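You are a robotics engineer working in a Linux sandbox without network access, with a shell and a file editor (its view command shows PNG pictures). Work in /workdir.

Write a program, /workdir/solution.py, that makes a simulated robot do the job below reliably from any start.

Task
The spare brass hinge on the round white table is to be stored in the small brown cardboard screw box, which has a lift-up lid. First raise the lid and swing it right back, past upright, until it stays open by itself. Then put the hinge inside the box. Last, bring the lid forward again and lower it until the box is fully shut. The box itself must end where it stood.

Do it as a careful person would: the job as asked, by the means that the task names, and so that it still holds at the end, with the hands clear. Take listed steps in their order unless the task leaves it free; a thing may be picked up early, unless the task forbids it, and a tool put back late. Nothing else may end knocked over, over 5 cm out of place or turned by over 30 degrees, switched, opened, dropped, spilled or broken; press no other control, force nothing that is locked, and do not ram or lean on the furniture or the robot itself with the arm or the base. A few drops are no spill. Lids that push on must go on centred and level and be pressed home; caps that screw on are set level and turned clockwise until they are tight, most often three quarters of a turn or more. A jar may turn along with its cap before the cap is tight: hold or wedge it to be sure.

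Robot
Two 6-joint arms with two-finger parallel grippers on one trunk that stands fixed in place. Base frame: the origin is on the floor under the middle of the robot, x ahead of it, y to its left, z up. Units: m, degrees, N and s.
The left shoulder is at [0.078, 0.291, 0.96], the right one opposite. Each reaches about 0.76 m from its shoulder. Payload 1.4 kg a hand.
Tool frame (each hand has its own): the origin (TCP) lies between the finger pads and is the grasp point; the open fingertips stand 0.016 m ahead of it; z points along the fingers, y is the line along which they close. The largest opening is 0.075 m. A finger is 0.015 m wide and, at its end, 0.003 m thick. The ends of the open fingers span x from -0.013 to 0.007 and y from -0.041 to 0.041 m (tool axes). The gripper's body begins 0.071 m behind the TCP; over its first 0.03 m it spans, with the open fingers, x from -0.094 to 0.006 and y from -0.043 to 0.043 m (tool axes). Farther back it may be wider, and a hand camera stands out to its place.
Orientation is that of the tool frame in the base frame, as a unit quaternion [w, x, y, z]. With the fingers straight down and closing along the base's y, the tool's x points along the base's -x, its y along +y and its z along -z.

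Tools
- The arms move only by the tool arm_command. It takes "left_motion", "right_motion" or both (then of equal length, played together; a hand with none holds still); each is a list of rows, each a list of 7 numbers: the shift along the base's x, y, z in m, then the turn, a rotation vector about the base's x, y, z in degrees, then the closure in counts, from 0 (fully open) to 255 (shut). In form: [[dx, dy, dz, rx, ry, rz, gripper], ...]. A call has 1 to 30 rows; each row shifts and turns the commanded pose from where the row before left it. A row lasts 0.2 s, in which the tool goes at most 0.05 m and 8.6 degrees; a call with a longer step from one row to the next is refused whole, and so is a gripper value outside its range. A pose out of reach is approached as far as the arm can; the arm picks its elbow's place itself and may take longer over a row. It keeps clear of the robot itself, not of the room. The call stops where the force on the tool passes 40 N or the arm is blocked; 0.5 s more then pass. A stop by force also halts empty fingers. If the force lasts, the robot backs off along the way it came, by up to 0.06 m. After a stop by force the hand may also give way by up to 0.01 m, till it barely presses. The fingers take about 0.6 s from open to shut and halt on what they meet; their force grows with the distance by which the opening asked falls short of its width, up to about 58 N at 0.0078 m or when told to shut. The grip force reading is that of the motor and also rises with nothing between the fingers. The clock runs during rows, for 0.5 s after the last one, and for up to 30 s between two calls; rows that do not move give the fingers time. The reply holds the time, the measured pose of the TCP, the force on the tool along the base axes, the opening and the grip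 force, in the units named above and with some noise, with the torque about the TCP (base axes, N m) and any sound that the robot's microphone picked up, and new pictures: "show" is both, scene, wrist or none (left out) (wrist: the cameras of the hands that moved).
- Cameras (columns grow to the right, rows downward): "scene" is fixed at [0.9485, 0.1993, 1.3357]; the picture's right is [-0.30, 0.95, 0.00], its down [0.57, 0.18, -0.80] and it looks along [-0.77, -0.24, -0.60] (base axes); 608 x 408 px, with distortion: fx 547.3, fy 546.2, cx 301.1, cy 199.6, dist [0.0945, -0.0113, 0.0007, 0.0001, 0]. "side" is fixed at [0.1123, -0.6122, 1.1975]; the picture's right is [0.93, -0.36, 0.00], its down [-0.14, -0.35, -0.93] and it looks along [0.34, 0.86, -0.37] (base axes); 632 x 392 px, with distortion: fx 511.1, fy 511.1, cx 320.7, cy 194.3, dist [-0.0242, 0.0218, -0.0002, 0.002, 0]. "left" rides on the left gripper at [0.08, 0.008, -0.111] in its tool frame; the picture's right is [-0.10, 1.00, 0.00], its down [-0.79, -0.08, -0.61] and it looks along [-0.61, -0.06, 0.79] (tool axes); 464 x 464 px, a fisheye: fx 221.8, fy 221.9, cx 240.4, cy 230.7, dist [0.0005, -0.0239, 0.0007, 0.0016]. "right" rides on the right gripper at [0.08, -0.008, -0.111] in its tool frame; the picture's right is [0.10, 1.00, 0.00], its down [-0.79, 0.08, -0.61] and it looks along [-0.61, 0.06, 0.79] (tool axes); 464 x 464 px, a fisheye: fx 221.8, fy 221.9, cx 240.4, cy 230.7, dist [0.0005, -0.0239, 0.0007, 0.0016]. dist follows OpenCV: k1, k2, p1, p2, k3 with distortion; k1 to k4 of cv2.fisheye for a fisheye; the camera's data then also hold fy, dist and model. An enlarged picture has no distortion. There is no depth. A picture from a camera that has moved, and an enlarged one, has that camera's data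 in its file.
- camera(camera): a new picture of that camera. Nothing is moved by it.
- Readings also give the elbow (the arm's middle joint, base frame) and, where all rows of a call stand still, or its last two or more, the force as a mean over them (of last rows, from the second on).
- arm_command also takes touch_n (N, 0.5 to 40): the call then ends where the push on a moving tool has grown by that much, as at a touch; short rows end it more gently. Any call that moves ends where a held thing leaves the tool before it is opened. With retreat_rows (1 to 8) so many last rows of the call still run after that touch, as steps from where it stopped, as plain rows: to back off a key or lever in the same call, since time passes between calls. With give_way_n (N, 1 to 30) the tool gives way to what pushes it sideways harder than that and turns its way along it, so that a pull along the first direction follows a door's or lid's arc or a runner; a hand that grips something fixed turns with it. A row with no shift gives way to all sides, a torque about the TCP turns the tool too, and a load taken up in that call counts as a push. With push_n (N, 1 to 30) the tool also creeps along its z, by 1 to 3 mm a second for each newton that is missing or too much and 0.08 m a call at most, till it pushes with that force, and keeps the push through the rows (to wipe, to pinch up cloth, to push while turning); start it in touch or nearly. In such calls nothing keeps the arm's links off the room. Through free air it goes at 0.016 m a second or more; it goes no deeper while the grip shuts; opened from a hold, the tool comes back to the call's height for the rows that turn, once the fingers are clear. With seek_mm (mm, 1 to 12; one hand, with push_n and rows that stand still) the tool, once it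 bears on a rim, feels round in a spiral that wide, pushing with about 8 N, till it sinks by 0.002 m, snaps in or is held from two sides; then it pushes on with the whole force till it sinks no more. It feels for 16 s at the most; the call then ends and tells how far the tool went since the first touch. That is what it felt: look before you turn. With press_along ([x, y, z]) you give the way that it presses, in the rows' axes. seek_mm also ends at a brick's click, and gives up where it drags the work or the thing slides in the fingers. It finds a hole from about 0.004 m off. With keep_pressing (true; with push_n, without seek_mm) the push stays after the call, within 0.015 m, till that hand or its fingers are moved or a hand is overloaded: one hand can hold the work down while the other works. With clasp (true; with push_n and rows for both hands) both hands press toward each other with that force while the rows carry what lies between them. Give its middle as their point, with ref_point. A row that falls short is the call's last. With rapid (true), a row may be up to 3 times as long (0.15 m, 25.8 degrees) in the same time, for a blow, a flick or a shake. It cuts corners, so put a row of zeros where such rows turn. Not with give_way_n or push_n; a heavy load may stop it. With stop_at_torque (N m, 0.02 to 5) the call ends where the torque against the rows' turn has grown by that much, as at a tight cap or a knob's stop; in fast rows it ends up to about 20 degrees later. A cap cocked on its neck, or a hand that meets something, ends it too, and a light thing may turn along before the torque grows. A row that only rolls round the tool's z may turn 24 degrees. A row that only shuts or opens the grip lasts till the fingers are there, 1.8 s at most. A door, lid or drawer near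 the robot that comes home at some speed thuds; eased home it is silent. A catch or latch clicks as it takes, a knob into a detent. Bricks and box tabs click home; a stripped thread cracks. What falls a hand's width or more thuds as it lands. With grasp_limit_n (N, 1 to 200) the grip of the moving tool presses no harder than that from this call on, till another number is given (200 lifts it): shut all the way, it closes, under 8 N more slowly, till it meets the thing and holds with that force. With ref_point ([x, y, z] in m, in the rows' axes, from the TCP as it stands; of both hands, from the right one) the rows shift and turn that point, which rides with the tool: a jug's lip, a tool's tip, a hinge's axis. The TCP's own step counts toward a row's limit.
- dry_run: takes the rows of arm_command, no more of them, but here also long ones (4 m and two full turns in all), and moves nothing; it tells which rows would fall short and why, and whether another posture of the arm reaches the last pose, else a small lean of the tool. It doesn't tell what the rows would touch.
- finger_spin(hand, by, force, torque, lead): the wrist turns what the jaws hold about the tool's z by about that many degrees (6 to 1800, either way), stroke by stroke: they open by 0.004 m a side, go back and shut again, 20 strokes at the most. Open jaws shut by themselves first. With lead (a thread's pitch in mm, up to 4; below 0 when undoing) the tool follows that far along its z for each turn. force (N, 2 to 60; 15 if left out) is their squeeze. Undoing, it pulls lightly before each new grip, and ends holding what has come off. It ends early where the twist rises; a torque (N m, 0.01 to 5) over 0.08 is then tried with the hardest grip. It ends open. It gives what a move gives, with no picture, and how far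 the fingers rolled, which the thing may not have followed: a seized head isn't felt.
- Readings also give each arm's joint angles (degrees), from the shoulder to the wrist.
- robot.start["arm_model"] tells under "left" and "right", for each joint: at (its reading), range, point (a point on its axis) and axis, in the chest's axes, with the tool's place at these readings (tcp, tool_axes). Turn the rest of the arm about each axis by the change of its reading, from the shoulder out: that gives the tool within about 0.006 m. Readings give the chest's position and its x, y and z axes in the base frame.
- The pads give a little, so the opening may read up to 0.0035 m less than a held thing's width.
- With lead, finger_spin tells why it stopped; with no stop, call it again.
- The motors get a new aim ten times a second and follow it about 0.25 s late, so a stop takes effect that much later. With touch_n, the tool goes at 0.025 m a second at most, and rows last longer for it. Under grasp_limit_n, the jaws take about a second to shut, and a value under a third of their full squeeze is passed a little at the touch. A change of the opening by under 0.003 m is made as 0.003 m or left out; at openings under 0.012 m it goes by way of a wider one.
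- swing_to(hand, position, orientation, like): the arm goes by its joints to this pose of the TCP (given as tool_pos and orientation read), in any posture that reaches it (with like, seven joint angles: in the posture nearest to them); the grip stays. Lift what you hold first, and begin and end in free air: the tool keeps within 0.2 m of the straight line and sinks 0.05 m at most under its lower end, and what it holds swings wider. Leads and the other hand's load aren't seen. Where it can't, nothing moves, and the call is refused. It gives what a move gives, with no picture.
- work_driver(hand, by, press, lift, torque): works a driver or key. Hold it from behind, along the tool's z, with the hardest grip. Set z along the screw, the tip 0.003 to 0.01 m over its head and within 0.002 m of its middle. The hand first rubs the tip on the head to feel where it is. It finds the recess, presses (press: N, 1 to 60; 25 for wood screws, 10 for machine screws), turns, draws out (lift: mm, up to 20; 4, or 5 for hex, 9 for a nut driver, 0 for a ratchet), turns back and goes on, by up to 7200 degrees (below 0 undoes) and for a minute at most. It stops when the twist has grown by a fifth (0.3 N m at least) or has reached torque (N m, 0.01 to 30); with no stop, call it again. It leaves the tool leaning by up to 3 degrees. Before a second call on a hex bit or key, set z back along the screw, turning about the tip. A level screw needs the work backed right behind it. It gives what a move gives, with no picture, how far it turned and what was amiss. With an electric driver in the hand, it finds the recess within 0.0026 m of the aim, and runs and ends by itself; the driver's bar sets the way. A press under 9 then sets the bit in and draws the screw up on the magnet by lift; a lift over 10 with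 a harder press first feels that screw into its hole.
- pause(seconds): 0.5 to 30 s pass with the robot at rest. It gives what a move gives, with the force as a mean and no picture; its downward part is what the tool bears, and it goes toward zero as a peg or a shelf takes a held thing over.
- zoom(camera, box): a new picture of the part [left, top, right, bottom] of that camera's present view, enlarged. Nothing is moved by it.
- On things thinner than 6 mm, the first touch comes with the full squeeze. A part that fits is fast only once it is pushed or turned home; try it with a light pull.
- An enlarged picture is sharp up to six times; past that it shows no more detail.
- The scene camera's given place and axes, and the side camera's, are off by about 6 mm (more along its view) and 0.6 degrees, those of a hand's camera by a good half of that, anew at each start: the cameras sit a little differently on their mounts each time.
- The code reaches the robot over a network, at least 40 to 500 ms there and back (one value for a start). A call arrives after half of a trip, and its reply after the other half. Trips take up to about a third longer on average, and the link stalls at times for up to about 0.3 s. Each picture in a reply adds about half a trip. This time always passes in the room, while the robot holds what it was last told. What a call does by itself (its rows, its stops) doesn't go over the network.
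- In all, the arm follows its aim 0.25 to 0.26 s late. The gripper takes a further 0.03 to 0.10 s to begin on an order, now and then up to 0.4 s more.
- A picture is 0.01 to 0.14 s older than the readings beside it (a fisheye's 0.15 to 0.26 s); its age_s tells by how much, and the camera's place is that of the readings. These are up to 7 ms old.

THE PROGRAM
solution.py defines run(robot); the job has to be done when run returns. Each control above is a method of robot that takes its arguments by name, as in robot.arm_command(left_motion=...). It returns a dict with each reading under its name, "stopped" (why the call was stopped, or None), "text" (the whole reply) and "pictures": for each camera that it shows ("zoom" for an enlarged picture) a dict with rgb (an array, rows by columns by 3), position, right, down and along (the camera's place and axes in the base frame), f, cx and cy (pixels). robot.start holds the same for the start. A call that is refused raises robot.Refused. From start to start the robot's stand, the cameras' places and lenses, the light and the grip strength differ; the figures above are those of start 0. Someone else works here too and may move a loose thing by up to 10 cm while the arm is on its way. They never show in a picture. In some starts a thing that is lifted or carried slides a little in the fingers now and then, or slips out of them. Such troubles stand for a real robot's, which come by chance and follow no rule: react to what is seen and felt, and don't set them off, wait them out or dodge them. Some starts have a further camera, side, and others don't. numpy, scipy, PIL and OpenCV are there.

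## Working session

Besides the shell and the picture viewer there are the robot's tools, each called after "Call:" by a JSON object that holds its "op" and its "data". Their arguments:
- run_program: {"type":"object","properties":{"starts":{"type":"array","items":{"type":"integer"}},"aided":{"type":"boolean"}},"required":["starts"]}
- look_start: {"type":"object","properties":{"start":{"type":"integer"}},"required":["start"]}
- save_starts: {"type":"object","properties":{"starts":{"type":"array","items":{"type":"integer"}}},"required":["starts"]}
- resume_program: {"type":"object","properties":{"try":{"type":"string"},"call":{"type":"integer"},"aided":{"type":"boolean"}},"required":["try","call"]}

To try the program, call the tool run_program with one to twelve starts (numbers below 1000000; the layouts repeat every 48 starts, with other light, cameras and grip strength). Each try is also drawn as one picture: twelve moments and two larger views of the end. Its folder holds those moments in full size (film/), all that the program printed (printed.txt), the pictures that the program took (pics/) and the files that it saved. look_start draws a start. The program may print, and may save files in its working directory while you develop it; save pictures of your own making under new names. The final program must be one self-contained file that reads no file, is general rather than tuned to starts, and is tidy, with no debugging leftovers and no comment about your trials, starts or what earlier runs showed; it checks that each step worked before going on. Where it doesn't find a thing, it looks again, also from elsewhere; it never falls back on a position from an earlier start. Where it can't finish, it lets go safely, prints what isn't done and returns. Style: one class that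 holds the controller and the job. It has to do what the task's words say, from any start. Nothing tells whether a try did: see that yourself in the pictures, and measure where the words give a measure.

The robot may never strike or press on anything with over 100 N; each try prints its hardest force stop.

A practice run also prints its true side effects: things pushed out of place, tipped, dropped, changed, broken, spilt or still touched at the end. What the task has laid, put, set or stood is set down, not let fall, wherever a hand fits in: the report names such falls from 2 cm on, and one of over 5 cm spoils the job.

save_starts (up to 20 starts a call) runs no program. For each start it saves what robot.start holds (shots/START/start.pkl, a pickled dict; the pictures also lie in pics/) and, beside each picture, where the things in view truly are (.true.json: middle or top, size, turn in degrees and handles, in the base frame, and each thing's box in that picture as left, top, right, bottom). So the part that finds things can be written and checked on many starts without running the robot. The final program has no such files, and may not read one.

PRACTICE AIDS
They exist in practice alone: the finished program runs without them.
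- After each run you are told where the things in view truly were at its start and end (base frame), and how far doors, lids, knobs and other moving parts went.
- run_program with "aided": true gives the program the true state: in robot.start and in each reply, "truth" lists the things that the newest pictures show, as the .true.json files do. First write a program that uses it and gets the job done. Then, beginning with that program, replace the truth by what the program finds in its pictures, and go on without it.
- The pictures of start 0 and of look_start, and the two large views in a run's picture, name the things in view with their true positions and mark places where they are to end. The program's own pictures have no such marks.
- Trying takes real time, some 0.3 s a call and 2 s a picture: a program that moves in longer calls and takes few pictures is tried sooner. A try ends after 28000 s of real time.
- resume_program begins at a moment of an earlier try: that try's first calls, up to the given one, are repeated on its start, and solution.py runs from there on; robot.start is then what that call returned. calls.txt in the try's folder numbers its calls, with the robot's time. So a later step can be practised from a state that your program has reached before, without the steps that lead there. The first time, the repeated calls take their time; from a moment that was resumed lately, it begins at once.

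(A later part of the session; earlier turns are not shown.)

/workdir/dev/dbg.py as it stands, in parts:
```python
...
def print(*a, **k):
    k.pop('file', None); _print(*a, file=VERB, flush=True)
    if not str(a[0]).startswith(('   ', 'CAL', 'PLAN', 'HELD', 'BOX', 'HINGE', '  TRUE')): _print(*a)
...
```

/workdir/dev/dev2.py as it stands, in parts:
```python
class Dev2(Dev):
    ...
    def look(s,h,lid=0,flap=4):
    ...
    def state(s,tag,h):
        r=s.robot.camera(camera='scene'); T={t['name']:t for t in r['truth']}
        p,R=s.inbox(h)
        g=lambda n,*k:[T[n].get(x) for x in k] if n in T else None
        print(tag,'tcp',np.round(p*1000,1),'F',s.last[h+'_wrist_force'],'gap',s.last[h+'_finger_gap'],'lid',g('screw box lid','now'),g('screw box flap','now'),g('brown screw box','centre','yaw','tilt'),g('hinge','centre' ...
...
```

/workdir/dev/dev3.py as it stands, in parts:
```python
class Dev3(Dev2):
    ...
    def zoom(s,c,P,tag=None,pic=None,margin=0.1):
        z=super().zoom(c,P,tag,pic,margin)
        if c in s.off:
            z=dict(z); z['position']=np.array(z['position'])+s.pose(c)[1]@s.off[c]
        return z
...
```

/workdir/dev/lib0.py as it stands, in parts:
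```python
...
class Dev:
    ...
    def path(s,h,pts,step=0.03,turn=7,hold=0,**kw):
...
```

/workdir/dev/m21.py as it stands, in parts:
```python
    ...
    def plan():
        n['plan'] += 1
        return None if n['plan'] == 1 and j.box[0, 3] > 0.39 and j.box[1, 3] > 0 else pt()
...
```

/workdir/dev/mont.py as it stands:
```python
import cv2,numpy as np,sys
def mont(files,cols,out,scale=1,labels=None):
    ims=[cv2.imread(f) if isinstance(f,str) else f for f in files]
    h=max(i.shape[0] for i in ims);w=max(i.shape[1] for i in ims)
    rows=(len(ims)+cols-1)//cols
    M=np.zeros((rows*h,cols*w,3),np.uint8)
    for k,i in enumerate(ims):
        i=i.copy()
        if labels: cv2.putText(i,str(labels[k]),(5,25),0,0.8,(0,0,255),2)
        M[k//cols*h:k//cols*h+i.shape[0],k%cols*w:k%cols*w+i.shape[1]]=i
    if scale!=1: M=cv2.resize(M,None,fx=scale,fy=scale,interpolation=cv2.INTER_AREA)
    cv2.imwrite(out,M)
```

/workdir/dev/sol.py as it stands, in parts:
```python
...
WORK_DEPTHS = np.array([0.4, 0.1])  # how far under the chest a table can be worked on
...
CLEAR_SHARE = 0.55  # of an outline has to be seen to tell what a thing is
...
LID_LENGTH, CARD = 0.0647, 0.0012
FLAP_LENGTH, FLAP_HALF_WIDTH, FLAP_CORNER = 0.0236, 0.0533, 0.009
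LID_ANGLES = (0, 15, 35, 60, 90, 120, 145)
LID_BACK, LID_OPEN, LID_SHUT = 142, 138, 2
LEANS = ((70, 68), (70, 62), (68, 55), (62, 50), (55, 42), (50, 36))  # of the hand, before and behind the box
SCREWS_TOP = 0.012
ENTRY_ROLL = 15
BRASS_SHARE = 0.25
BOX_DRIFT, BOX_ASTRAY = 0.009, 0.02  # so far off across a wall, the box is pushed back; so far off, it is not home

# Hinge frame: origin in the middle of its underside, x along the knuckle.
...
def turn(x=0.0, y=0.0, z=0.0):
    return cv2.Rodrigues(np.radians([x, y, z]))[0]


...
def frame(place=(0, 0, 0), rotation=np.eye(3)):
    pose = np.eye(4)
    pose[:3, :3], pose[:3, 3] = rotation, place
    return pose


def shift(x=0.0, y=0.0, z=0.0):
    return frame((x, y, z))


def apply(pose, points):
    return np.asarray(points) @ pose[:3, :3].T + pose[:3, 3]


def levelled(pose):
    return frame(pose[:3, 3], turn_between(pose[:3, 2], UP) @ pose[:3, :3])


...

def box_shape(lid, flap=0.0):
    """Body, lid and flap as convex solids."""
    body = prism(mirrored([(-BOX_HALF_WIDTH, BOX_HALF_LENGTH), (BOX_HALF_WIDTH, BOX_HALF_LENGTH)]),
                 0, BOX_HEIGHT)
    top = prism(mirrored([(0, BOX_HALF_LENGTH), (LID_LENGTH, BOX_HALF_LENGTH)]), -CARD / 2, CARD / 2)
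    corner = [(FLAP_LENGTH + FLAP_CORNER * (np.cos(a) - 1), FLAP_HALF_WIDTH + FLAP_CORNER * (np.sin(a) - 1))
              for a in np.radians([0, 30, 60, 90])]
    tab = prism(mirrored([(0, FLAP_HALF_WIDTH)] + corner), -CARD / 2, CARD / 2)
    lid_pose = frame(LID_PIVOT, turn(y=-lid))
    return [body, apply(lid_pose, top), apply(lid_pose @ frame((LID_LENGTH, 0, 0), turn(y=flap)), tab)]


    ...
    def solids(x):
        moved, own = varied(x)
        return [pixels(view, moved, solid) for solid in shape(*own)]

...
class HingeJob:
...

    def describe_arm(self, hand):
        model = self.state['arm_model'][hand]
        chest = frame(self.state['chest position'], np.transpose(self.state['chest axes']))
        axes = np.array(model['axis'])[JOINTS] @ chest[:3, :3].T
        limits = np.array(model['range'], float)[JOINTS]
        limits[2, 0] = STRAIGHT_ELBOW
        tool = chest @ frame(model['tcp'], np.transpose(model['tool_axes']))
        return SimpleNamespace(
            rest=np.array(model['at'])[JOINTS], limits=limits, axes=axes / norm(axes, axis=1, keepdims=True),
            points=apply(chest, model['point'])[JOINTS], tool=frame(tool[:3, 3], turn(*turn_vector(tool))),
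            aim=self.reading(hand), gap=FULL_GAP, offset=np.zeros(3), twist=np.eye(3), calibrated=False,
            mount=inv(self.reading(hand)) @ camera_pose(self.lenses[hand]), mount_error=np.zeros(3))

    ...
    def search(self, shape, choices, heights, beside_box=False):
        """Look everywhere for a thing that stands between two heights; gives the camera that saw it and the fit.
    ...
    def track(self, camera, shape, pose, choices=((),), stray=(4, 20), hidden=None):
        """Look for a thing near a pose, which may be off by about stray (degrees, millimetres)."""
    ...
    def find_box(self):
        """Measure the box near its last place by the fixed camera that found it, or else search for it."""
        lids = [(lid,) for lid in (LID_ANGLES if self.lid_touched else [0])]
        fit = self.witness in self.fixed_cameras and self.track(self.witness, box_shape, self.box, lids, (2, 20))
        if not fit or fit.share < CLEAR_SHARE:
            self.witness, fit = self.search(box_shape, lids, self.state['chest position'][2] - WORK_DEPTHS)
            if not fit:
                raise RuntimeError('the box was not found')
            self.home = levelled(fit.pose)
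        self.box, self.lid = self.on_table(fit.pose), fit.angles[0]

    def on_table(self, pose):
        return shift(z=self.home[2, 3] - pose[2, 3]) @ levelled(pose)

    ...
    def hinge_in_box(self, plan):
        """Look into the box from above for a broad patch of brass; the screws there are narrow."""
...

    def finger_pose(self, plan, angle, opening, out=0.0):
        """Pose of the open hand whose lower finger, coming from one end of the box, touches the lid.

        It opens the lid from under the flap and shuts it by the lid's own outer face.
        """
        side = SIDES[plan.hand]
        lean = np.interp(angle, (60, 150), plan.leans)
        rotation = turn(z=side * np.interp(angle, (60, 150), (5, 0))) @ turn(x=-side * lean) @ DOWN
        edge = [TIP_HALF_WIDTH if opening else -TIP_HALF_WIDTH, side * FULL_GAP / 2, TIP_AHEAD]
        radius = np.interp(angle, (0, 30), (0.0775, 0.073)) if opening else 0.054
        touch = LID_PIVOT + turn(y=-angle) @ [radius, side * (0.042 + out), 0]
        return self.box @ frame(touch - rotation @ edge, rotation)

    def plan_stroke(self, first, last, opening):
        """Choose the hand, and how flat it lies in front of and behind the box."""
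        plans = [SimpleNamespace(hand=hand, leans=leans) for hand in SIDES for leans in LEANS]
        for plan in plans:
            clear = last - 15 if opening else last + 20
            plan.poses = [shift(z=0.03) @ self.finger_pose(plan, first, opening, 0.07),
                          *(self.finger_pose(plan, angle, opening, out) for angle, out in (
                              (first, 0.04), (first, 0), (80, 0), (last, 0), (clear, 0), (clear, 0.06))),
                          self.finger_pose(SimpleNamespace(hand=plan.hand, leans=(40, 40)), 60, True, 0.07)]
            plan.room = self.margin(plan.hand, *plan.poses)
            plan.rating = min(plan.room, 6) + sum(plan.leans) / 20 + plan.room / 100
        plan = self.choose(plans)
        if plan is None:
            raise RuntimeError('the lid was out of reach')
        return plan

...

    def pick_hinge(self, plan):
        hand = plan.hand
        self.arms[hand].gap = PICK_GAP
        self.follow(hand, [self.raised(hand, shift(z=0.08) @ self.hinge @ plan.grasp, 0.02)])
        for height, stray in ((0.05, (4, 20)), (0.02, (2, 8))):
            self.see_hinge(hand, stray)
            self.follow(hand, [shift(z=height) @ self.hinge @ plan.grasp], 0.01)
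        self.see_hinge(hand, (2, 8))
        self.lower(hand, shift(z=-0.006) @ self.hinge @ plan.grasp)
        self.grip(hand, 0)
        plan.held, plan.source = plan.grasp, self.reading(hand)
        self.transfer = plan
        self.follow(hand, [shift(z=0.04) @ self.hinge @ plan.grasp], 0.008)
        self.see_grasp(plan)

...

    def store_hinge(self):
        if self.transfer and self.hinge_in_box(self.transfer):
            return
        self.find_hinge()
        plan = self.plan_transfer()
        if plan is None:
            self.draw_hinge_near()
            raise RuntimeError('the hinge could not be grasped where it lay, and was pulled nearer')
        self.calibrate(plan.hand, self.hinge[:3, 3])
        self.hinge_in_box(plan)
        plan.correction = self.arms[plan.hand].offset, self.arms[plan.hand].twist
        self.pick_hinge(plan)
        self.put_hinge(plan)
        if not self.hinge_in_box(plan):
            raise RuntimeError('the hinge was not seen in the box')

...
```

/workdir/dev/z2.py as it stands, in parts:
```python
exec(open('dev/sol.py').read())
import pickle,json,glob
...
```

```bash
cd /workdir; python3 - <<'E'
s=open('dev/sol.py').read()
old=s[s.index("        fit = self.witness in self.fixed_cameras and"):s.index("        self.box, self.lid = self.on_table(fit.pose), fit.angles[0]")]
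new='''        fit = self.witness and self.track(self.witness, box_shape, self.box, lids, (2, 20))
        if not fit or fit.share < CLEAR_SHARE:
            camera, fit = self.search(box_shape, lids, self.state['chest position'][2] - WORK_DEPTHS)
            if not fit:
                raise RuntimeError('the box was not found')
            if camera != self.witness:  # only one and the same camera can tell a small shift
                self.home = levelled(fit.pose)
            self.witness = camera if camera in self.fixed_cameras else None
'''
s=s.replace(old,new)
open('dev/sol.py','w').write(s)
import re
for n in re.findall(r'\b[A-Z][A-Z_]{2,}\b',s):
    if len(re.findall(r'\b'+n+r'\b',s))<2: print('unused',n)
for n in re.findall(r'def (\w+)',s):
    if len(re.findall(r'\b'+n+r'\b',s))<2: print('unused',n)
E
awk 'length>120{print FILENAME":"FNR": "length}' dev/sol.py; python3 -m pyflakes dev/sol.py; python3 -m pycodestyle --max-line-length=120 dev/sol.py; grep -n "#" dev/sol.py | cut -c1-170
```

```text
unused MORPH_CLOSE
unused RETR_LIST
unused CHAIN_APPROX_SIMPLE
unused TM_CCORR
unused INTER_LINEAR
unused BORDER_REPLICATE
unused MORPH_OPEN
unused __init__
21:# Arm and gripper; points are in the tool frame.
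24:JOINT_LAG = np.array([0.2, 0.7, 0.45, 0.35, 0.3, 0.25])  # friction keeps joints this far behind
25:STRAIGHT_ELBOW = 32  # a straighter arm is hard to steer
26:OVERREACH = 6  # how far a corrected pose may pass a joint's planning limit
27:WORK_DEPTHS = np.array([0.4, 0.1])  # how far under the chest a table can be worked on
28:TABLE_DOUBT = np.array([-0.04, 0.04])  # how far cameras may disagree on the table's height
32:TIP_CORNER = np.array([0.0065, 0.039, 0.0155])  # outermost point of an open finger, as pictured
34:    *np.linspace((0.007, 0.018, 0.016), (0.006, 0.043, -0.071), 4),  # a finger's straight edge
35:    *np.linspace((-0.013, 0.02, 0), (-0.094, 0.043, -0.071), 12),  # its sloping back
36:    (0.09, 0.02, -0.095), (0.05, 0.02, -0.02))]  # the camera and its line of sight
37:CLEAR_SHARE = 0.55  # of an outline has to be seen to tell what a thing is
38:WIDEST_ZOOM = 1.05  # radians off a fisheye's axis, beyond which a picture is not enlarged
40:# Box frame: origin in the middle of its base, x toward the flap, y along the lid's fold.
47:LEANS = ((70, 68), (70, 62), (68, 55), (62, 50), (55, 42), (50, 36))  # of the hand, before and behind the box
51:BOX_DRIFT, BOX_ASTRAY = 0.009, 0.02  # so far off across a wall, the box is pushed back; so far off, it is not home
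53:# Hinge frame: origin in the middle of its underside, x along the knuckle.
159:    glare[patches[1:-1, 1:-1] == patches[0, 0]] = 0  # what runs out of the picture is well lit table
308:    if shape is box_shape:  # only brass shines
350:    # ---- Kinematics, in the frame of the arms' readings
398:    # ---- Motion; poses are true ones, that is, corrected by the hand's last look
482:        patience = round(12 * norm((pose[:3, 3] - self.arms[hand].points[1])[:2]))  # steps that friction may hold
531:    # ---- Seeing
661:            if camera != self.witness:  # only one and the same camera can tell a small shift
705:    # ---- The lid
759:    # ---- The hinge
874:    # ---- The box's place
912:    # ---- The job
python3.13: No module named pyflakes
python3.13: No module named pycodestyle
```

```bash
cd /workdir; python3 - <<'E'
s=open('dev/sol.py').read()
def rep(a,b):
    global s
    assert s.count(a)==1,(a,s.count(a)); s=s.replace(a,b)
rep("def box_shape(lid, flap=0.0):\n    \"\"\"Body, lid and flap as convex solids.\"\"\"","def box_shape(lid):\n    \"\"\"Body, lid and flap as convex solids; the flap stands out in line with the lid.\"\"\"")
rep("apply(lid_pose @ frame((LID_LENGTH, 0, 0), turn(y=flap)), tab)]","apply(lid_pose @ shift(x=LID_LENGTH), tab)]")
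rep("LID_BACK, LID_OPEN, LID_SHUT = 142, 138, 2\n","LID_BACK = 142  # the finger carries the lid this far\nLID_OPEN, LID_SHUT = 138, 2  # what the lid has to measure afterwards\n")
rep("LID_ANGLES = (0, 15, 35, 60, 90, 120, 145)\n","LID_ANGLES = (0, 15, 35, 60, 90, 120, 145)  # guesses at a lid that has been moved\n")
rep("ENTRY_ROLL = 15\nBRASS_SHARE = 0.25\nBOX_DRIFT, BOX_ASTRAY = 0.009, 0.02  # so far off across a wall, the box is pushed back; so far off, it is not home\n",
    "ENTRY_ROLL = 15  # tilt of the hinge as it passes the rim\nBRASS_SHARE = 0.25  # of the floor is covered once the hinge is in\nBOX_DRIFT = 0.009  # a box that is farther off is pushed back\nBOX_ASTRAY = 0.02  # a box that stays farther off is reported\n")
rep("    def finger_pose(self, plan, angle, opening, out=0.0):","    def finger_pose(self, plan, angle, opening, out=0.0, lean=None):")
rep("        lean = np.interp(angle, (60, 150), plan.leans)\n","        lean = lean or np.interp(angle, (60, 150), plan.leans)\n")
rep("self.finger_pose(SimpleNamespace(hand=plan.hand, leans=(40, 40)), 60, True, 0.07)]","self.finger_pose(plan, 60, True, 0.07, lean=40)]")
rep('''        """Choose the hand, and how flat it lies in front of and behind the box."""''','''        """Choose the hand, and how flat it lies in front of and behind the box.

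        The poses lead from beside the lid along its arc, off it again and to a place for a last look.
        """''')
rep("    def pick_hinge(self, plan):\n","    def pick_hinge(self, plan):\n        \"\"\"Come down by stages, looking at each, and lift the hinge by its knuckle.\"\"\"\n")
rep("    def store_hinge(self):\n","    def store_hinge(self):\n        \"\"\"Bring the hinge into the box, unless an earlier attempt has left it there.\"\"\"\n")
rep("        self.hinge_in_box(plan)\n        plan.correction","        self.hinge_in_box(plan)  # this look corrects the hand for the box\n        plan.correction")
rep("    def describe_arm(self, hand):\n","    def describe_arm(self, hand):\n        \"\"\"An arm's model, its commanded pose and gap, and the corrections found by looking.\"\"\"\n")
open('dev/sol.py','w').write(s)
E
awk 'length>120{print FILENAME":"FNR": "length}' dev/sol.py; cp dev/sol.py solution.py; python3 -c "import solution"; rm -rf __pycache__; grep -n "open(\|pickle\|truth\|import " solution.py
```

```text
7:import itertools
8:from contextlib import suppress
9:from types import SimpleNamespace
11:import cv2
12:import numpy as np
13:from numpy.linalg import inv, norm
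14:from scipy.ndimage import gaussian_filter1d, map_coordinates
15:from scipy.spatial.transform import Rotation
```

Call:
{"op": "run_program", "data": {"starts": [1000,1001,1002,1003,1008,1013,1018,1023,1028,1033,1038,1043]}}

```text
start 1000: the program ran to its end; ended at 169 s after 129 calls; force stops 0; side effects: none; picture: runs/038_start1000/film.png
truly, at the start (base frame, m): screw box lid middle [0.358, 0.019, 0.771], turned to -0.0 degrees (shut 0.0, open 150.0); hinge middle [0.42, -0.126, 0.723], turned 90.0 degrees; brown screw box middle [0.36, 0.02, 0.745], turned 120.0 degrees; screw box flap middle [0.396, 0.041, 0.77], turned to 4.0 degrees (shut 90.0, open 0.0)
truly, at the end (base frame, m): screw box lid middle [0.356, 0.02, 0.771], turned to -0.0 degrees (shut 0.0, open 150.0); hinge middle [0.347, 0.015, 0.735], turned -151.0 degrees; brown screw box middle [0.358, 0.022, 0.745], turned 119.0 degrees; long rail middle [0.465, -0.581, 0.83], turned 180.0 degrees; long rail middle [0.48, -0.578, 0.81], turned -180.0 degrees; short rail middle [0.31, -0.7, 0.81], turned -179.0 degrees; screw box flap middle [0.394, 0.042, 0.771], turned to 1.6 degrees (shut 90.0, open 0.0)
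truly, parts that move: screw box lid turns from 0 (shut) to 150 (open) degrees: -0 at the start, -0 to 147.3 on the way, -0 at the end; screw box flap turns from 90 (shut) to 0 (open) degrees: 4 at the start, 1.3 to 4 on the way, 1.6 at the end
The hinge is in the shut box.

start 1001: the program ran to its end; ended at 206 s after 139 calls; force stops 0; side effects: none; picture: runs/038_start1001/film.png
truly, at the start (base frame, m): screw box lid middle [0.408, 0.069, 0.771], turned to -0.0 degrees (shut 0.0, open 150.0); hinge middle [0.47, -0.076, 0.723], turned 90.0 degrees; brown screw box middle [0.41, 0.07, 0.745], turned 120.0 degrees; screw box flap middle [0.446, 0.091, 0.77], turned to 4.0 degrees (shut 90.0, open 0.0)
truly, at the end (base frame, m): screw box lid middle [0.407, 0.063, 0.771], turned to -0.0 degrees (shut 0.0, open 150.0); hinge middle [0.398, 0.058, 0.735], turned -147.0 degrees; brown screw box middle [0.41, 0.064, 0.745], turned 123.0 degrees; long rail middle [0.515, -0.531, 0.83], turned 180.0 degrees; short rail middle [0.36, -0.65, 0.81], turned -179.0 degrees; long rail middle [0.53, -0.528, 0.81], turned -180.0 degrees; screw box flap middle [0.444, 0.086, 0.771], turned to 1.4 degrees (shut 90.0, open 0.0); corner block middle [0.08, -0.645, 0.822], turned 98.0 degrees
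truly, parts that move: screw box lid turns from 0 (shut) to 150 (open) degrees: -0 at the start, -0 to 148.4 on the way, -0 at the end; screw box flap turns from 90 (shut) to 0 (open) degrees: 4 at the start, 0.4 to 4 on the way, 1.4 at the end
The hinge is in the shut box.

start 1002: the program ran to its end; ended at 270 s after 171 calls; force stops 0; side effects: none; picture: runs/038_start1002/film.png
truly, at the start (base frame, m): screw box lid middle [0.408, 0.069, 0.771], turned to -0.0 degrees (shut 0.0, open 150.0); hinge middle [0.47, -0.076, 0.723], turned 90.0 degrees; brown screw box middle [0.41, 0.07, 0.745], turned 120.0 degrees; screw box flap middle [0.446, 0.091, 0.77], turned to 4.0 degrees (shut 90.0, open 0.0)
truly, at the end (base frame, m): screw box lid middle [0.405, 0.068, 0.771], turned to -0.0 degrees (shut 0.0, open 150.0); hinge middle [0.395, 0.062, 0.735], turned -150.0 degrees; brown screw box middle [0.407, 0.069, 0.745], turned 120.0 degrees; long rail middle [0.515, -0.531, 0.83], turned 180.0 degrees; long rail middle [0.53, -0.528, 0.81], turned -180.0 degrees; short rail middle [0.36, -0.65, 0.81], turned -179.0 degrees; screw box flap middle [0.443, 0.09, 0.771], turned to 1.5 degrees (shut 90.0, open 0.0); corner block middle [0.08, -0.645, 0.822], turned 98.0 degrees; corner block middle [0.005, -0.65, 0.822], turned 85.0 degrees
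truly, parts that move: screw box lid turns from 0 (shut) to 150 (open) degrees: -0 at the start, -0 to 148.4 on the way, -0 at the end; screw box flap turns from 90 (shut) to 0 (open) degrees: 4 at the start, 0.3 to 4 on the way, 1.5 at the end
Setback: the box had been nudged and was pushed back.
The hinge is in the shut box.

start 1003: the program ran to its end; ended at 196 s after 151 calls; force stops 0; side effects: none; picture: runs/038_start1003/film.png
truly, at the start (base frame, m): screw box lid middle [0.408, 0.069, 0.771], turned to -0.0 degrees (shut 0.0, open 150.0); hinge middle [0.47, -0.076, 0.723], turned 90.0 degrees; brown screw box middle [0.41, 0.07, 0.745], turned 120.0 degrees; screw box flap middle [0.446, 0.091, 0.77], turned to 4.0 degrees (shut 90.0, open 0.0)
truly, at the end (base frame, m): screw box lid middle [0.355, 0.037, 0.787], turned to 150.0 degrees (shut 0.0, open 150.0); hinge middle [0.472, -0.076, 0.723], turned 91.0 degrees; brown screw box middle [0.409, 0.069, 0.745], turned 121.0 degrees; long rail middle [0.515, -0.531, 0.83], turned 180.0 degrees; screw box flap middle [0.322, 0.018, 0.809], turned to 1.8 degrees (shut 90.0, open 0.0); wood screw middle [0.408, 0.1, 0.727], turned -59.0 degrees; wood screw middle [0.391, 0.089, 0.727], turned -60.0 degrees; short rail middle [0.36, -0.65, 0.81], turned -179.0 degrees; long rail middle [0.53, -0.528, 0.81], turned -180.0 degrees; wood screw middle [0.398, 0.098, 0.727], turned 122.0 degrees; wood screw middle [0.417, 0.105, 0.727], turned 122.0 degrees; wood screw middle [0.383, 0.084, 0.727], turned 121.0 degrees; corner block middle [0.08, -0.645, 0.822], turned 98.0 degrees; wood screw middle [0.435, 0.056, 0.727], turned -61.0 degrees; wood screw middle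 [0.42, 0.042, 0.727], turned -61.0 degrees; wood screw middle [0.427, 0.049, 0.727], turned 122.0 degrees
truly, parts that move: screw box lid turns from 0 (shut) to 150 (open) degrees: -0 at the start, -0 to 150 on the way, 150 at the end; screw box flap turns from 90 (shut) to 0 (open) degrees: 4 at the start, 1.8 to 4 on the way, 1.8 at the end
Setback: the box was not seen where it was expected.
Setback: a pose is beyond the reach of the right arm.
Setback: a pose is beyond the reach of the right arm.
Setback: a pose is beyond the reach of the right arm.
Setback: a pose is beyond the reach of the right arm.
Setback: a pose is beyond the reach of the right arm.
Setback: a pose is beyond the reach of the right arm.
Setback: a pose is beyond the reach of the right arm.
Setback: a pose is beyond the reach of the right arm.
Setback: a pose is beyond the reach of the right arm.
Setback: a pose is beyond the reach of the right arm.
Setback: a pose is beyond the reach of the right arm.
Setback: a pose is beyond the reach of the right arm.
Setback: a pose is beyond the reach of the right arm.
Setback: a pose is beyond the reach of the right arm.
Not done: putting the hinge into the box, shutting the lid, leaving the box where it stood

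start 1008: the program ran to its end; ended at 202 s after 136 calls; force stops 0; side effects: none; picture: runs/038_start1008/film.png
truly, at the start (base frame, m): screw box lid middle [0.458, 0.069, 0.771], turned to -0.0 degrees (shut 0.0, open 150.0); hinge middle [0.52, -0.076, 0.723], turned 90.0 degrees; brown screw box middle [0.46, 0.07, 0.745], turned 120.0 degrees; screw box flap middle [0.496, 0.091, 0.77], turned to 4.0 degrees (shut 90.0, open 0.0)
truly, at the end (base frame, m): screw box lid middle [0.459, 0.066, 0.771], turned to -0.0 degrees (shut 0.0, open 150.0); hinge middle [0.45, 0.061, 0.735], turned -149.0 degrees; brown screw box middle [0.462, 0.067, 0.745], turned 121.0 degrees; long rail middle [0.565, -0.531, 0.83], turned 180.0 degrees; corner block middle [0.13, -0.645, 0.822], turned 98.0 degrees; short rail middle [0.41, -0.65, 0.81], turned -179.0 degrees; screw box flap middle [0.497, 0.089, 0.771], turned to 1.4 degrees (shut 90.0, open 0.0); long rail middle [0.58, -0.528, 0.81], turned -180.0 degrees; corner block middle [0.055, -0.65, 0.822], turned 85.0 degrees
truly, parts that move: screw box lid turns from 0 (shut) to 150 (open) degrees: -0 at the start, -0 to 146.9 on the way, -0 at the end; screw box flap turns from 90 (shut) to 0 (open) degrees: 4 at the start, 0 to 4 on the way, 1.4 at the end
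The hinge is in the shut box.

start 1013: the program ran to its end; ended at 203 s after 136 calls; force stops 0; side effects: none; picture: runs/038_start1013/film.png
truly, at the start (base frame, m): screw box lid middle [0.372, -0.204, 0.771], turned to -0.0 degrees (shut 0.0, open 150.0); hinge middle [0.314, -0.351, 0.723], turned 45.0 degrees; brown screw box middle [0.375, -0.205, 0.745], turned 75.0 degrees; screw box flap middle [0.415, -0.216, 0.77], turned to 4.0 degrees (shut 90.0, open 0.0)
truly, at the end (base frame, m): screw box lid middle [0.368, -0.205, 0.771], turned to -0.0 degrees (shut 0.0, open 150.0); hinge middle [0.358, -0.202, 0.735], turned 167.0 degrees; brown screw box middle [0.37, -0.206, 0.745], turned 77.0 degrees; screw box flap middle [0.41, -0.215, 0.771], turned to 2.3 degrees (shut 90.0, open 0.0)
truly, parts that move: screw box lid turns from 0 (shut) to 150 (open) degrees: -0 at the start, -0 to 143.4 on the way, -0 at the end; screw box flap turns from 90 (shut) to 0 (open) degrees: 4 at the start, 2.1 to 4 on the way, 2.3 at the end
The hinge is in the shut box.

start 1018: the program ran to its end; ended at 176 s after 128 calls; force stops 0; side effects: none; picture: runs/038_start1018/film.png
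truly, at the start (base frame, m): screw box lid middle [0.358, 0.019, 0.771], turned to -0.0 degrees (shut 0.0, open 150.0); hinge middle [0.42, -0.126, 0.723], turned 90.0 degrees; brown screw box middle [0.36, 0.02, 0.745], turned 120.0 degrees; screw box flap middle [0.396, 0.041, 0.77], turned to 4.0 degrees (shut 90.0, open 0.0)
truly, at the end (base frame, m): screw box lid middle [0.355, 0.018, 0.771], turned to -0.0 degrees (shut 0.0, open 150.0); hinge middle [0.346, 0.012, 0.735], turned -151.0 degrees; brown screw box middle [0.357, 0.019, 0.745], turned 119.0 degrees; long rail middle [0.465, -0.581, 0.83], turned 180.0 degrees; long rail middle [0.48, -0.578, 0.81], turned -180.0 degrees; screw box flap middle [0.393, 0.04, 0.771], turned to 1.4 degrees (shut 90.0, open 0.0); short rail middle [0.31, -0.7, 0.81], turned -179.0 degrees
truly, parts that move: screw box lid turns from 0 (shut) to 150 (open) degrees: -0 at the start, -0 to 148.7 on the way, -0 at the end; screw box flap turns from 90 (shut) to 0 (open) degrees: 4 at the start, 0.5 to 4 on the way, 1.4 at the end
The hinge is in the shut box.

start 1023: the program ran to its end; ended at 334 s after 224 calls; force stops 0; side effects: none; picture: runs/038_start1023/film.png
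truly, at the start (base frame, m): screw box lid middle [0.408, 0.069, 0.771], turned to -0.0 degrees (shut 0.0, open 150.0); hinge middle [0.47, -0.076, 0.723], turned 90.0 degrees; brown screw box middle [0.41, 0.07, 0.745], turned 120.0 degrees; screw box flap middle [0.446, 0.091, 0.77], turned to 4.0 degrees (shut 90.0, open 0.0)
truly, at the end (base frame, m): screw box lid middle [0.407, 0.065, 0.771], turned to -0.0 degrees (shut 0.0, open 150.0); hinge middle [0.398, 0.059, 0.735], turned -147.0 degrees; brown screw box middle [0.409, 0.066, 0.745], turned 123.0 degrees; long rail middle [0.515, -0.531, 0.83], turned 180.0 degrees; short rail middle [0.36, -0.65, 0.81], turned -179.0 degrees; screw box flap middle [0.443, 0.089, 0.771], turned to 1.4 degrees (shut 90.0, open 0.0); long rail middle [0.53, -0.528, 0.81], turned -180.0 degrees; corner block middle [0.08, -0.645, 0.822], turned 98.0 degrees; corner block middle [0.005, -0.65, 0.822], turned 85.0 degrees
truly, parts that move: screw box lid turns from 0 (shut) to 150 (open) degrees: -0 at the start, -0 to 148.5 on the way, -0 at the end; screw box flap turns from 90 (shut) to 0 (open) degrees: 4 at the start, 0.4 to 4 on the way, 1.4 at the end
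Setback: the right arm stopped: stopped in row 7 (right hand): the held thing left the tool; the commanded pose is now the measured one.
Setback: the right arm stopped: stopped in row 4 (right hand): the held thing left the tool; the commanded pose is now the measured one.
The hinge is in the shut box.

start 1028: the program ran to its end; ended at 185 s after 128 calls; force stops 0; side effects: none; picture: runs/038_start1028/film.png
truly, at the start (base frame, m): screw box lid middle [0.458, 0.069, 0.771], turned to -0.0 degrees (shut 0.0, open 150.0); hinge middle [0.52, -0.076, 0.723], turned 90.0 degrees; brown screw box middle [0.46, 0.07, 0.745], turned 120.0 degrees; screw box flap middle [0.496, 0.091, 0.77], turned to 4.0 degrees (shut 90.0, open 0.0)
truly, at the end (base frame, m): screw box lid middle [0.457, 0.063, 0.771], turned to -0.0 degrees (shut 0.0, open 150.0); hinge middle [0.448, 0.059, 0.735], turned -147.0 degrees; brown screw box middle [0.459, 0.065, 0.745], turned 123.0 degrees; corner block middle [0.13, -0.645, 0.822], turned 98.0 degrees; short rail middle [0.41, -0.65, 0.81], turned -179.0 degrees; long rail middle [0.565, -0.531, 0.83], turned 180.0 degrees; screw box flap middle [0.494, 0.087, 0.771], turned to 1.4 degrees (shut 90.0, open 0.0); long rail middle [0.58, -0.528, 0.81], turned -180.0 degrees; corner block middle [0.055, -0.65, 0.822], turned 85.0 degrees
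truly, parts that move: screw box lid turns from 0 (shut) to 150 (open) degrees: -0 at the start, -0 to 148.2 on the way, -0 at the end; screw box flap turns from 90 (shut) to 0 (open) degrees: 4 at the start, 0.1 to 4 on the way, 1.4 at the end
The hinge is in the shut box.

start 1033: the program ran to its end; ended at 207 s after 128 calls; force stops 0; side effects: none; picture: runs/038_start1033/film.png
truly, at the start (base frame, m): screw box lid middle [0.358, 0.019, 0.771], turned to -0.0 degrees (shut 0.0, open 150.0); hinge middle [0.42, -0.126, 0.723], turned 90.0 degrees; brown screw box middle [0.36, 0.02, 0.745], turned 120.0 degrees; screw box flap middle [0.396, 0.041, 0.77], turned to 4.0 degrees (shut 90.0, open 0.0)
truly, at the end (base frame, m): screw box lid middle [0.356, 0.019, 0.771], turned to -0.0 degrees (shut 0.0, open 150.0); hinge middle [0.347, 0.013, 0.735], turned -150.0 degrees; brown screw box middle [0.358, 0.02, 0.745], turned 120.0 degrees; long rail middle [0.465, -0.581, 0.83], turned 180.0 degrees; long rail middle [0.48, -0.578, 0.81], turned -180.0 degrees; screw box flap middle [0.394, 0.04, 0.771], turned to 1.4 degrees (shut 90.0, open 0.0); short rail middle [0.31, -0.7, 0.81], turned -179.0 degrees
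truly, parts that move: screw box lid turns from 0 (shut) to 150 (open) degrees: -0 at the start, -0 to 148.3 on the way, -0 at the end; screw box flap turns from 90 (shut) to 0 (open) degrees: 4 at the start, 0.2 to 4 on the way, 1.4 at the end
The hinge is in the shut box.

start 1038: the program ran to its end; ended at 180 s after 131 calls; force stops 0; side effects: none; picture: runs/038_start1038/film.png
truly, at the start (base frame, m): screw box lid middle [0.372, -0.204, 0.771], turned to -0.0 degrees (shut 0.0, open 150.0); hinge middle [0.314, -0.351, 0.723], turned 45.0 degrees; brown screw box middle [0.375, -0.205, 0.745], turned 75.0 degrees; screw box flap middle [0.415, -0.216, 0.77], turned to 4.0 degrees (shut 90.0, open 0.0)
truly, at the end (base frame, m): screw box lid middle [0.367, -0.203, 0.771], turned to -0.0 degrees (shut 0.0, open 150.0); hinge middle [0.356, -0.203, 0.735], turned 166.0 degrees; brown screw box middle [0.37, -0.204, 0.745], turned 76.0 degrees; screw box flap middle [0.41, -0.214, 0.771], turned to 1.5 degrees (shut 90.0, open 0.0)
truly, parts that move: screw box lid turns from 0 (shut) to 150 (open) degrees: -0 at the start, -0 to 146 on the way, -0 at the end; screw box flap turns from 90 (shut) to 0 (open) degrees: 4 at the start, 0 to 4 on the way, 1.5 at the end
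The hinge is in the shut box.

start 1043: the program ran to its end; ended at 378 s after 236 calls; force stops 0; side effects: none; picture: runs/038_start1043/film.png
truly, at the start (base frame, m): screw box lid middle [0.408, 0.069, 0.771], turned to -0.0 degrees (shut 0.0, open 150.0); hinge middle [0.47, -0.076, 0.723], turned 90.0 degrees; brown screw box middle [0.41, 0.07, 0.745], turned 120.0 degrees; screw box flap middle [0.446, 0.091, 0.77], turned to 4.0 degrees (shut 90.0, open 0.0)
truly, at the end (base frame, m): screw box lid middle [0.405, 0.074, 0.771], turned to -0.0 degrees (shut 0.0, open 150.0); hinge middle [0.395, 0.067, 0.735], turned -145.0 degrees; brown screw box middle [0.407, 0.075, 0.745], turned 125.0 degrees; long rail middle [0.515, -0.531, 0.83], turned 180.0 degrees; short rail middle [0.36, -0.65, 0.81], turned -179.0 degrees; long rail middle [0.53, -0.528, 0.81], turned -180.0 degrees; screw box flap middle [0.44, 0.099, 0.771], turned to 1.4 degrees (shut 90.0, open 0.0); corner block middle [0.08, -0.645, 0.822], turned 98.0 degrees; corner block middle [0.005, -0.65, 0.822], turned 85.0 degrees
truly, parts that move: screw box lid turns from 0 (shut) to 150 (open) degrees: -0 at the start, -0 to 147.9 on the way, -0 at the end; screw box flap turns from 90 (shut) to 0 (open) degrees: 4 at the start, 0 to 4 on the way, 1.4 at the end
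Setback: the right arm stopped: stopped in row 8 (right hand): the held thing left the tool; the commanded pose is now the measured one.
Setback: the right arm stopped: stopped in row 5 (right hand): the held thing left the tool; the commanded pose is now the measured one.
The hinge is in the shut box.
```

View /workdir/runs/038_start1003/film.png

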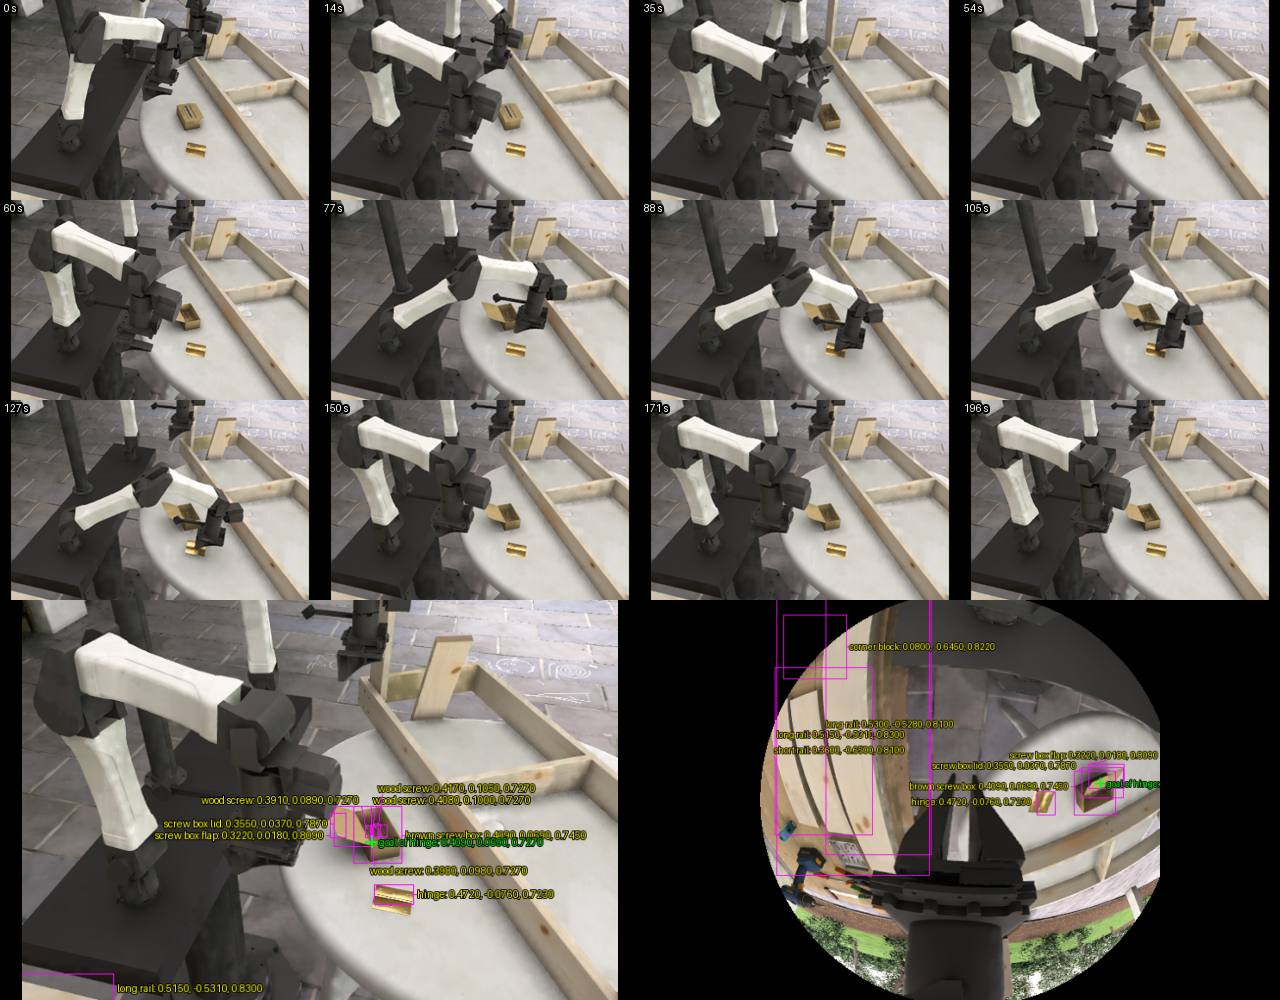

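```bash
cd /workdir; ls runs/038_start1003 runs/038_start1003/pics | head -60 | tr '\n' ' '; tail -75 runs/038_start1003/calls.txt | cut -c1-150 | head -50
```

```text
runs/038_start1003: calls.txt film film.png pics printed.txt solution.py  runs/038_start1003/pics: 000_left.json 000_left.png 000_right.json 000_right.png 000_scene.json 000_scene.png 000_side.json 000_side.png 006_scene.json 006_scene.png 007_zoom.json 007_zoom.png 008_zoom.json 008_zoom.png 009_zoom.json 009_zoom.png 014_zoom.json 014_zoom.png 018_zoom.json 018_zoom.png 022_zoom.json 022_zoom.png 033_zoom.json 033_zoom.png 038_zoom.json 038_zoom.png 041_scene.json 041_scene.png 042_zoom.json 042_zoom.png 043_zoom.json 043_zoom.png 044_zoom.json 044_zoom.png 048_zoom.json 048_zoom.png 049_scene.json 049_scene.png 050_zoom.json 050_zoom.png 051_zoom.json 051_zoom.png 056_zoom.json 056_zoom.png 060_zoom.json 060_zoom.png 061_zoom.json 061_zoom.png 065_zoom.json 065_zoom.png 069_zoom.json 77 107.5 s arm_command
78 108.7 s pause
79 108.9 s zoom
80 113.0 s arm_command
81 114.2 s pause
82 114.4 s zoom
83 118.2 s arm_command
84 119.4 s pause
85 119.6 s zoom
86 121.0 s pause
87 125.5 s arm_command
88 126.6 s arm_command
89 127.7 s arm_command
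90 128.8 s arm_command
91 129.9 s arm_command
92 131.0 s arm_command
93 132.1 s arm_command
94 133.2 s arm_command
95 134.3 s arm_command
96 135.4 s arm_command
97 136.5 s arm_command
98 137.6 s arm_command
99 138.7 s arm_command
100 139.8 s arm_command
101 141.8 s arm_command
102 144.2 s arm_command
103 146.5 s arm_command
104 150.4 s arm_command
105 151.6 s pause
106 151.8 s zoom
107 153.3 s pause
108 153.4 s camera
109 153.8 s zoom
110 155.0 s zoom
111 156.2 s zoom
112 157.6 s pause
113 158.8 s pause
114 158.9 s zoom
115 160.5 s pause
116 161.7 s pause
117 161.9 s zoom
118 163.5 s pause
119 164.7 s pause
120 164.9 s zoom
121 166.5 s pause
122 167.7 s pause
123 167.9 s zoom
124 169.5 s pause
125 170.7 s pause
126 170.8 s zoom
```

```bash
cd /workdir; cp dev/sol.py dev/sol_v4.py; cat dev/sol.py dev/dbg.py > solution.py; python3 - <<'E'
import sys; sys.path.insert(0,'dev')
from mont import mont
import cv2,glob
fs=[f for f in sorted(glob.glob('runs/038_start1003/pics/*zoom.png')) if 56<=int(f.split('/')[-1][:3])<=114]
mont([cv2.imread(f) for f in fs],5,'pics/m0.png',0.55,[f.split('/')[-1][:3] for f in fs])
E
```

```text
(no output)
```

View /workdir/pics/m0.png

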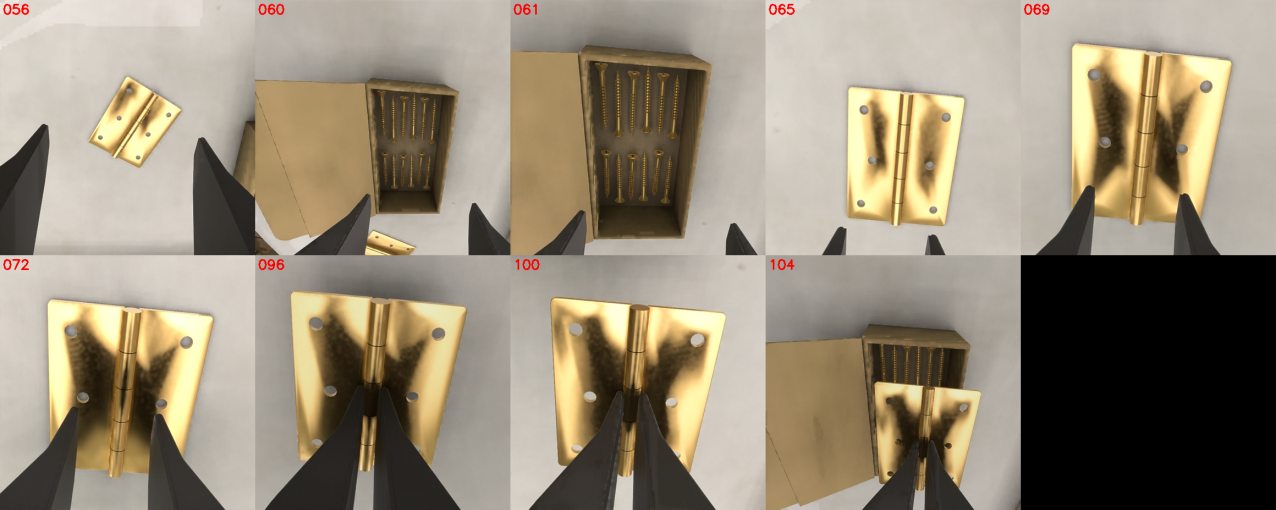

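Call:
{"op": "run_program", "data": {"starts": [1003], "aided": true}}

```text
start 1003: the program ran to its end; ended at 202 s after 169 calls; force stops 0; side effects: none; picture: runs/039_start1003/film.png
truly, at the start (base frame, m): screw box lid middle [0.408, 0.069, 0.771], turned to -0.0 degrees (shut 0.0, open 150.0); hinge middle [0.47, -0.076, 0.723], turned 90.0 degrees; brown screw box middle [0.41, 0.07, 0.745], turned 120.0 degrees; screw box flap middle [0.446, 0.091, 0.77], turned to 4.0 degrees (shut 90.0, open 0.0)
truly, at the end (base frame, m): screw box lid middle [0.355, 0.036, 0.788], turned to 148.7 degrees (shut 0.0, open 150.0); hinge middle [0.472, -0.075, 0.723], turned 92.0 degrees; brown screw box middle [0.409, 0.069, 0.745], turned 121.0 degrees; long rail middle [0.515, -0.531, 0.83], turned 180.0 degrees; screw box flap middle [0.323, 0.017, 0.811], turned to 1.1 degrees (shut 90.0, open 0.0); wood screw middle [0.408, 0.099, 0.727], turned -58.0 degrees; wood screw middle [0.391, 0.089, 0.727], turned -60.0 degrees; long rail middle [0.53, -0.528, 0.81], turned -180.0 degrees; short rail middle [0.36, -0.65, 0.81], turned -179.0 degrees; wood screw middle [0.397, 0.097, 0.727], turned 122.0 degrees; wood screw middle [0.416, 0.105, 0.727], turned 122.0 degrees; wood screw middle [0.382, 0.083, 0.727], turned 121.0 degrees; corner block middle [0.08, -0.645, 0.822], turned 98.0 degrees; wood screw middle [0.435, 0.055, 0.727], turned -60.0 degrees; wood screw middle [0.419, 0.042, 0.727], turned -60.0 degrees; wood screw middle [0.427, 0.049, 0.727], turned 122.0 degrees
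truly, parts that move: screw box lid turns from 0 (shut) to 150 (open) degrees: -0 at the start, -0 to 148.7 on the way, 148.7 at the end; screw box flap turns from 90 (shut) to 0 (open) degrees: 4 at the start, 1 to 4 on the way, 1.1 at the end
STROKE left (70, 68) 9
LID 149.5
Setback: the box was not seen where it was expected.
Setback: a pose is beyond the reach of the right arm.
Setback: a pose is beyond the reach of the right arm.
Setback: a pose is beyond the reach of the right arm.
Setback: a pose is beyond the reach of the right arm.
Setback: a pose is beyond the reach of the right arm.
Setback: a pose is beyond the reach of the right arm.
Setback: a pose is beyond the reach of the right arm.
Setback: a pose is beyond the reach of the right arm.
Setback: a pose is beyond the reach of the right arm.
Setback: a pose is beyond the reach of the right arm.
Setback: a pose is beyond the reach of the right arm.
Setback: a pose is beyond the reach of the right arm.
Setback: a pose is beyond the reach of the right arm.
Setback: a pose is beyond the reach of the right arm.
Not done: putting the hinge into the box, shutting the lid, leaving the box where it stood
```

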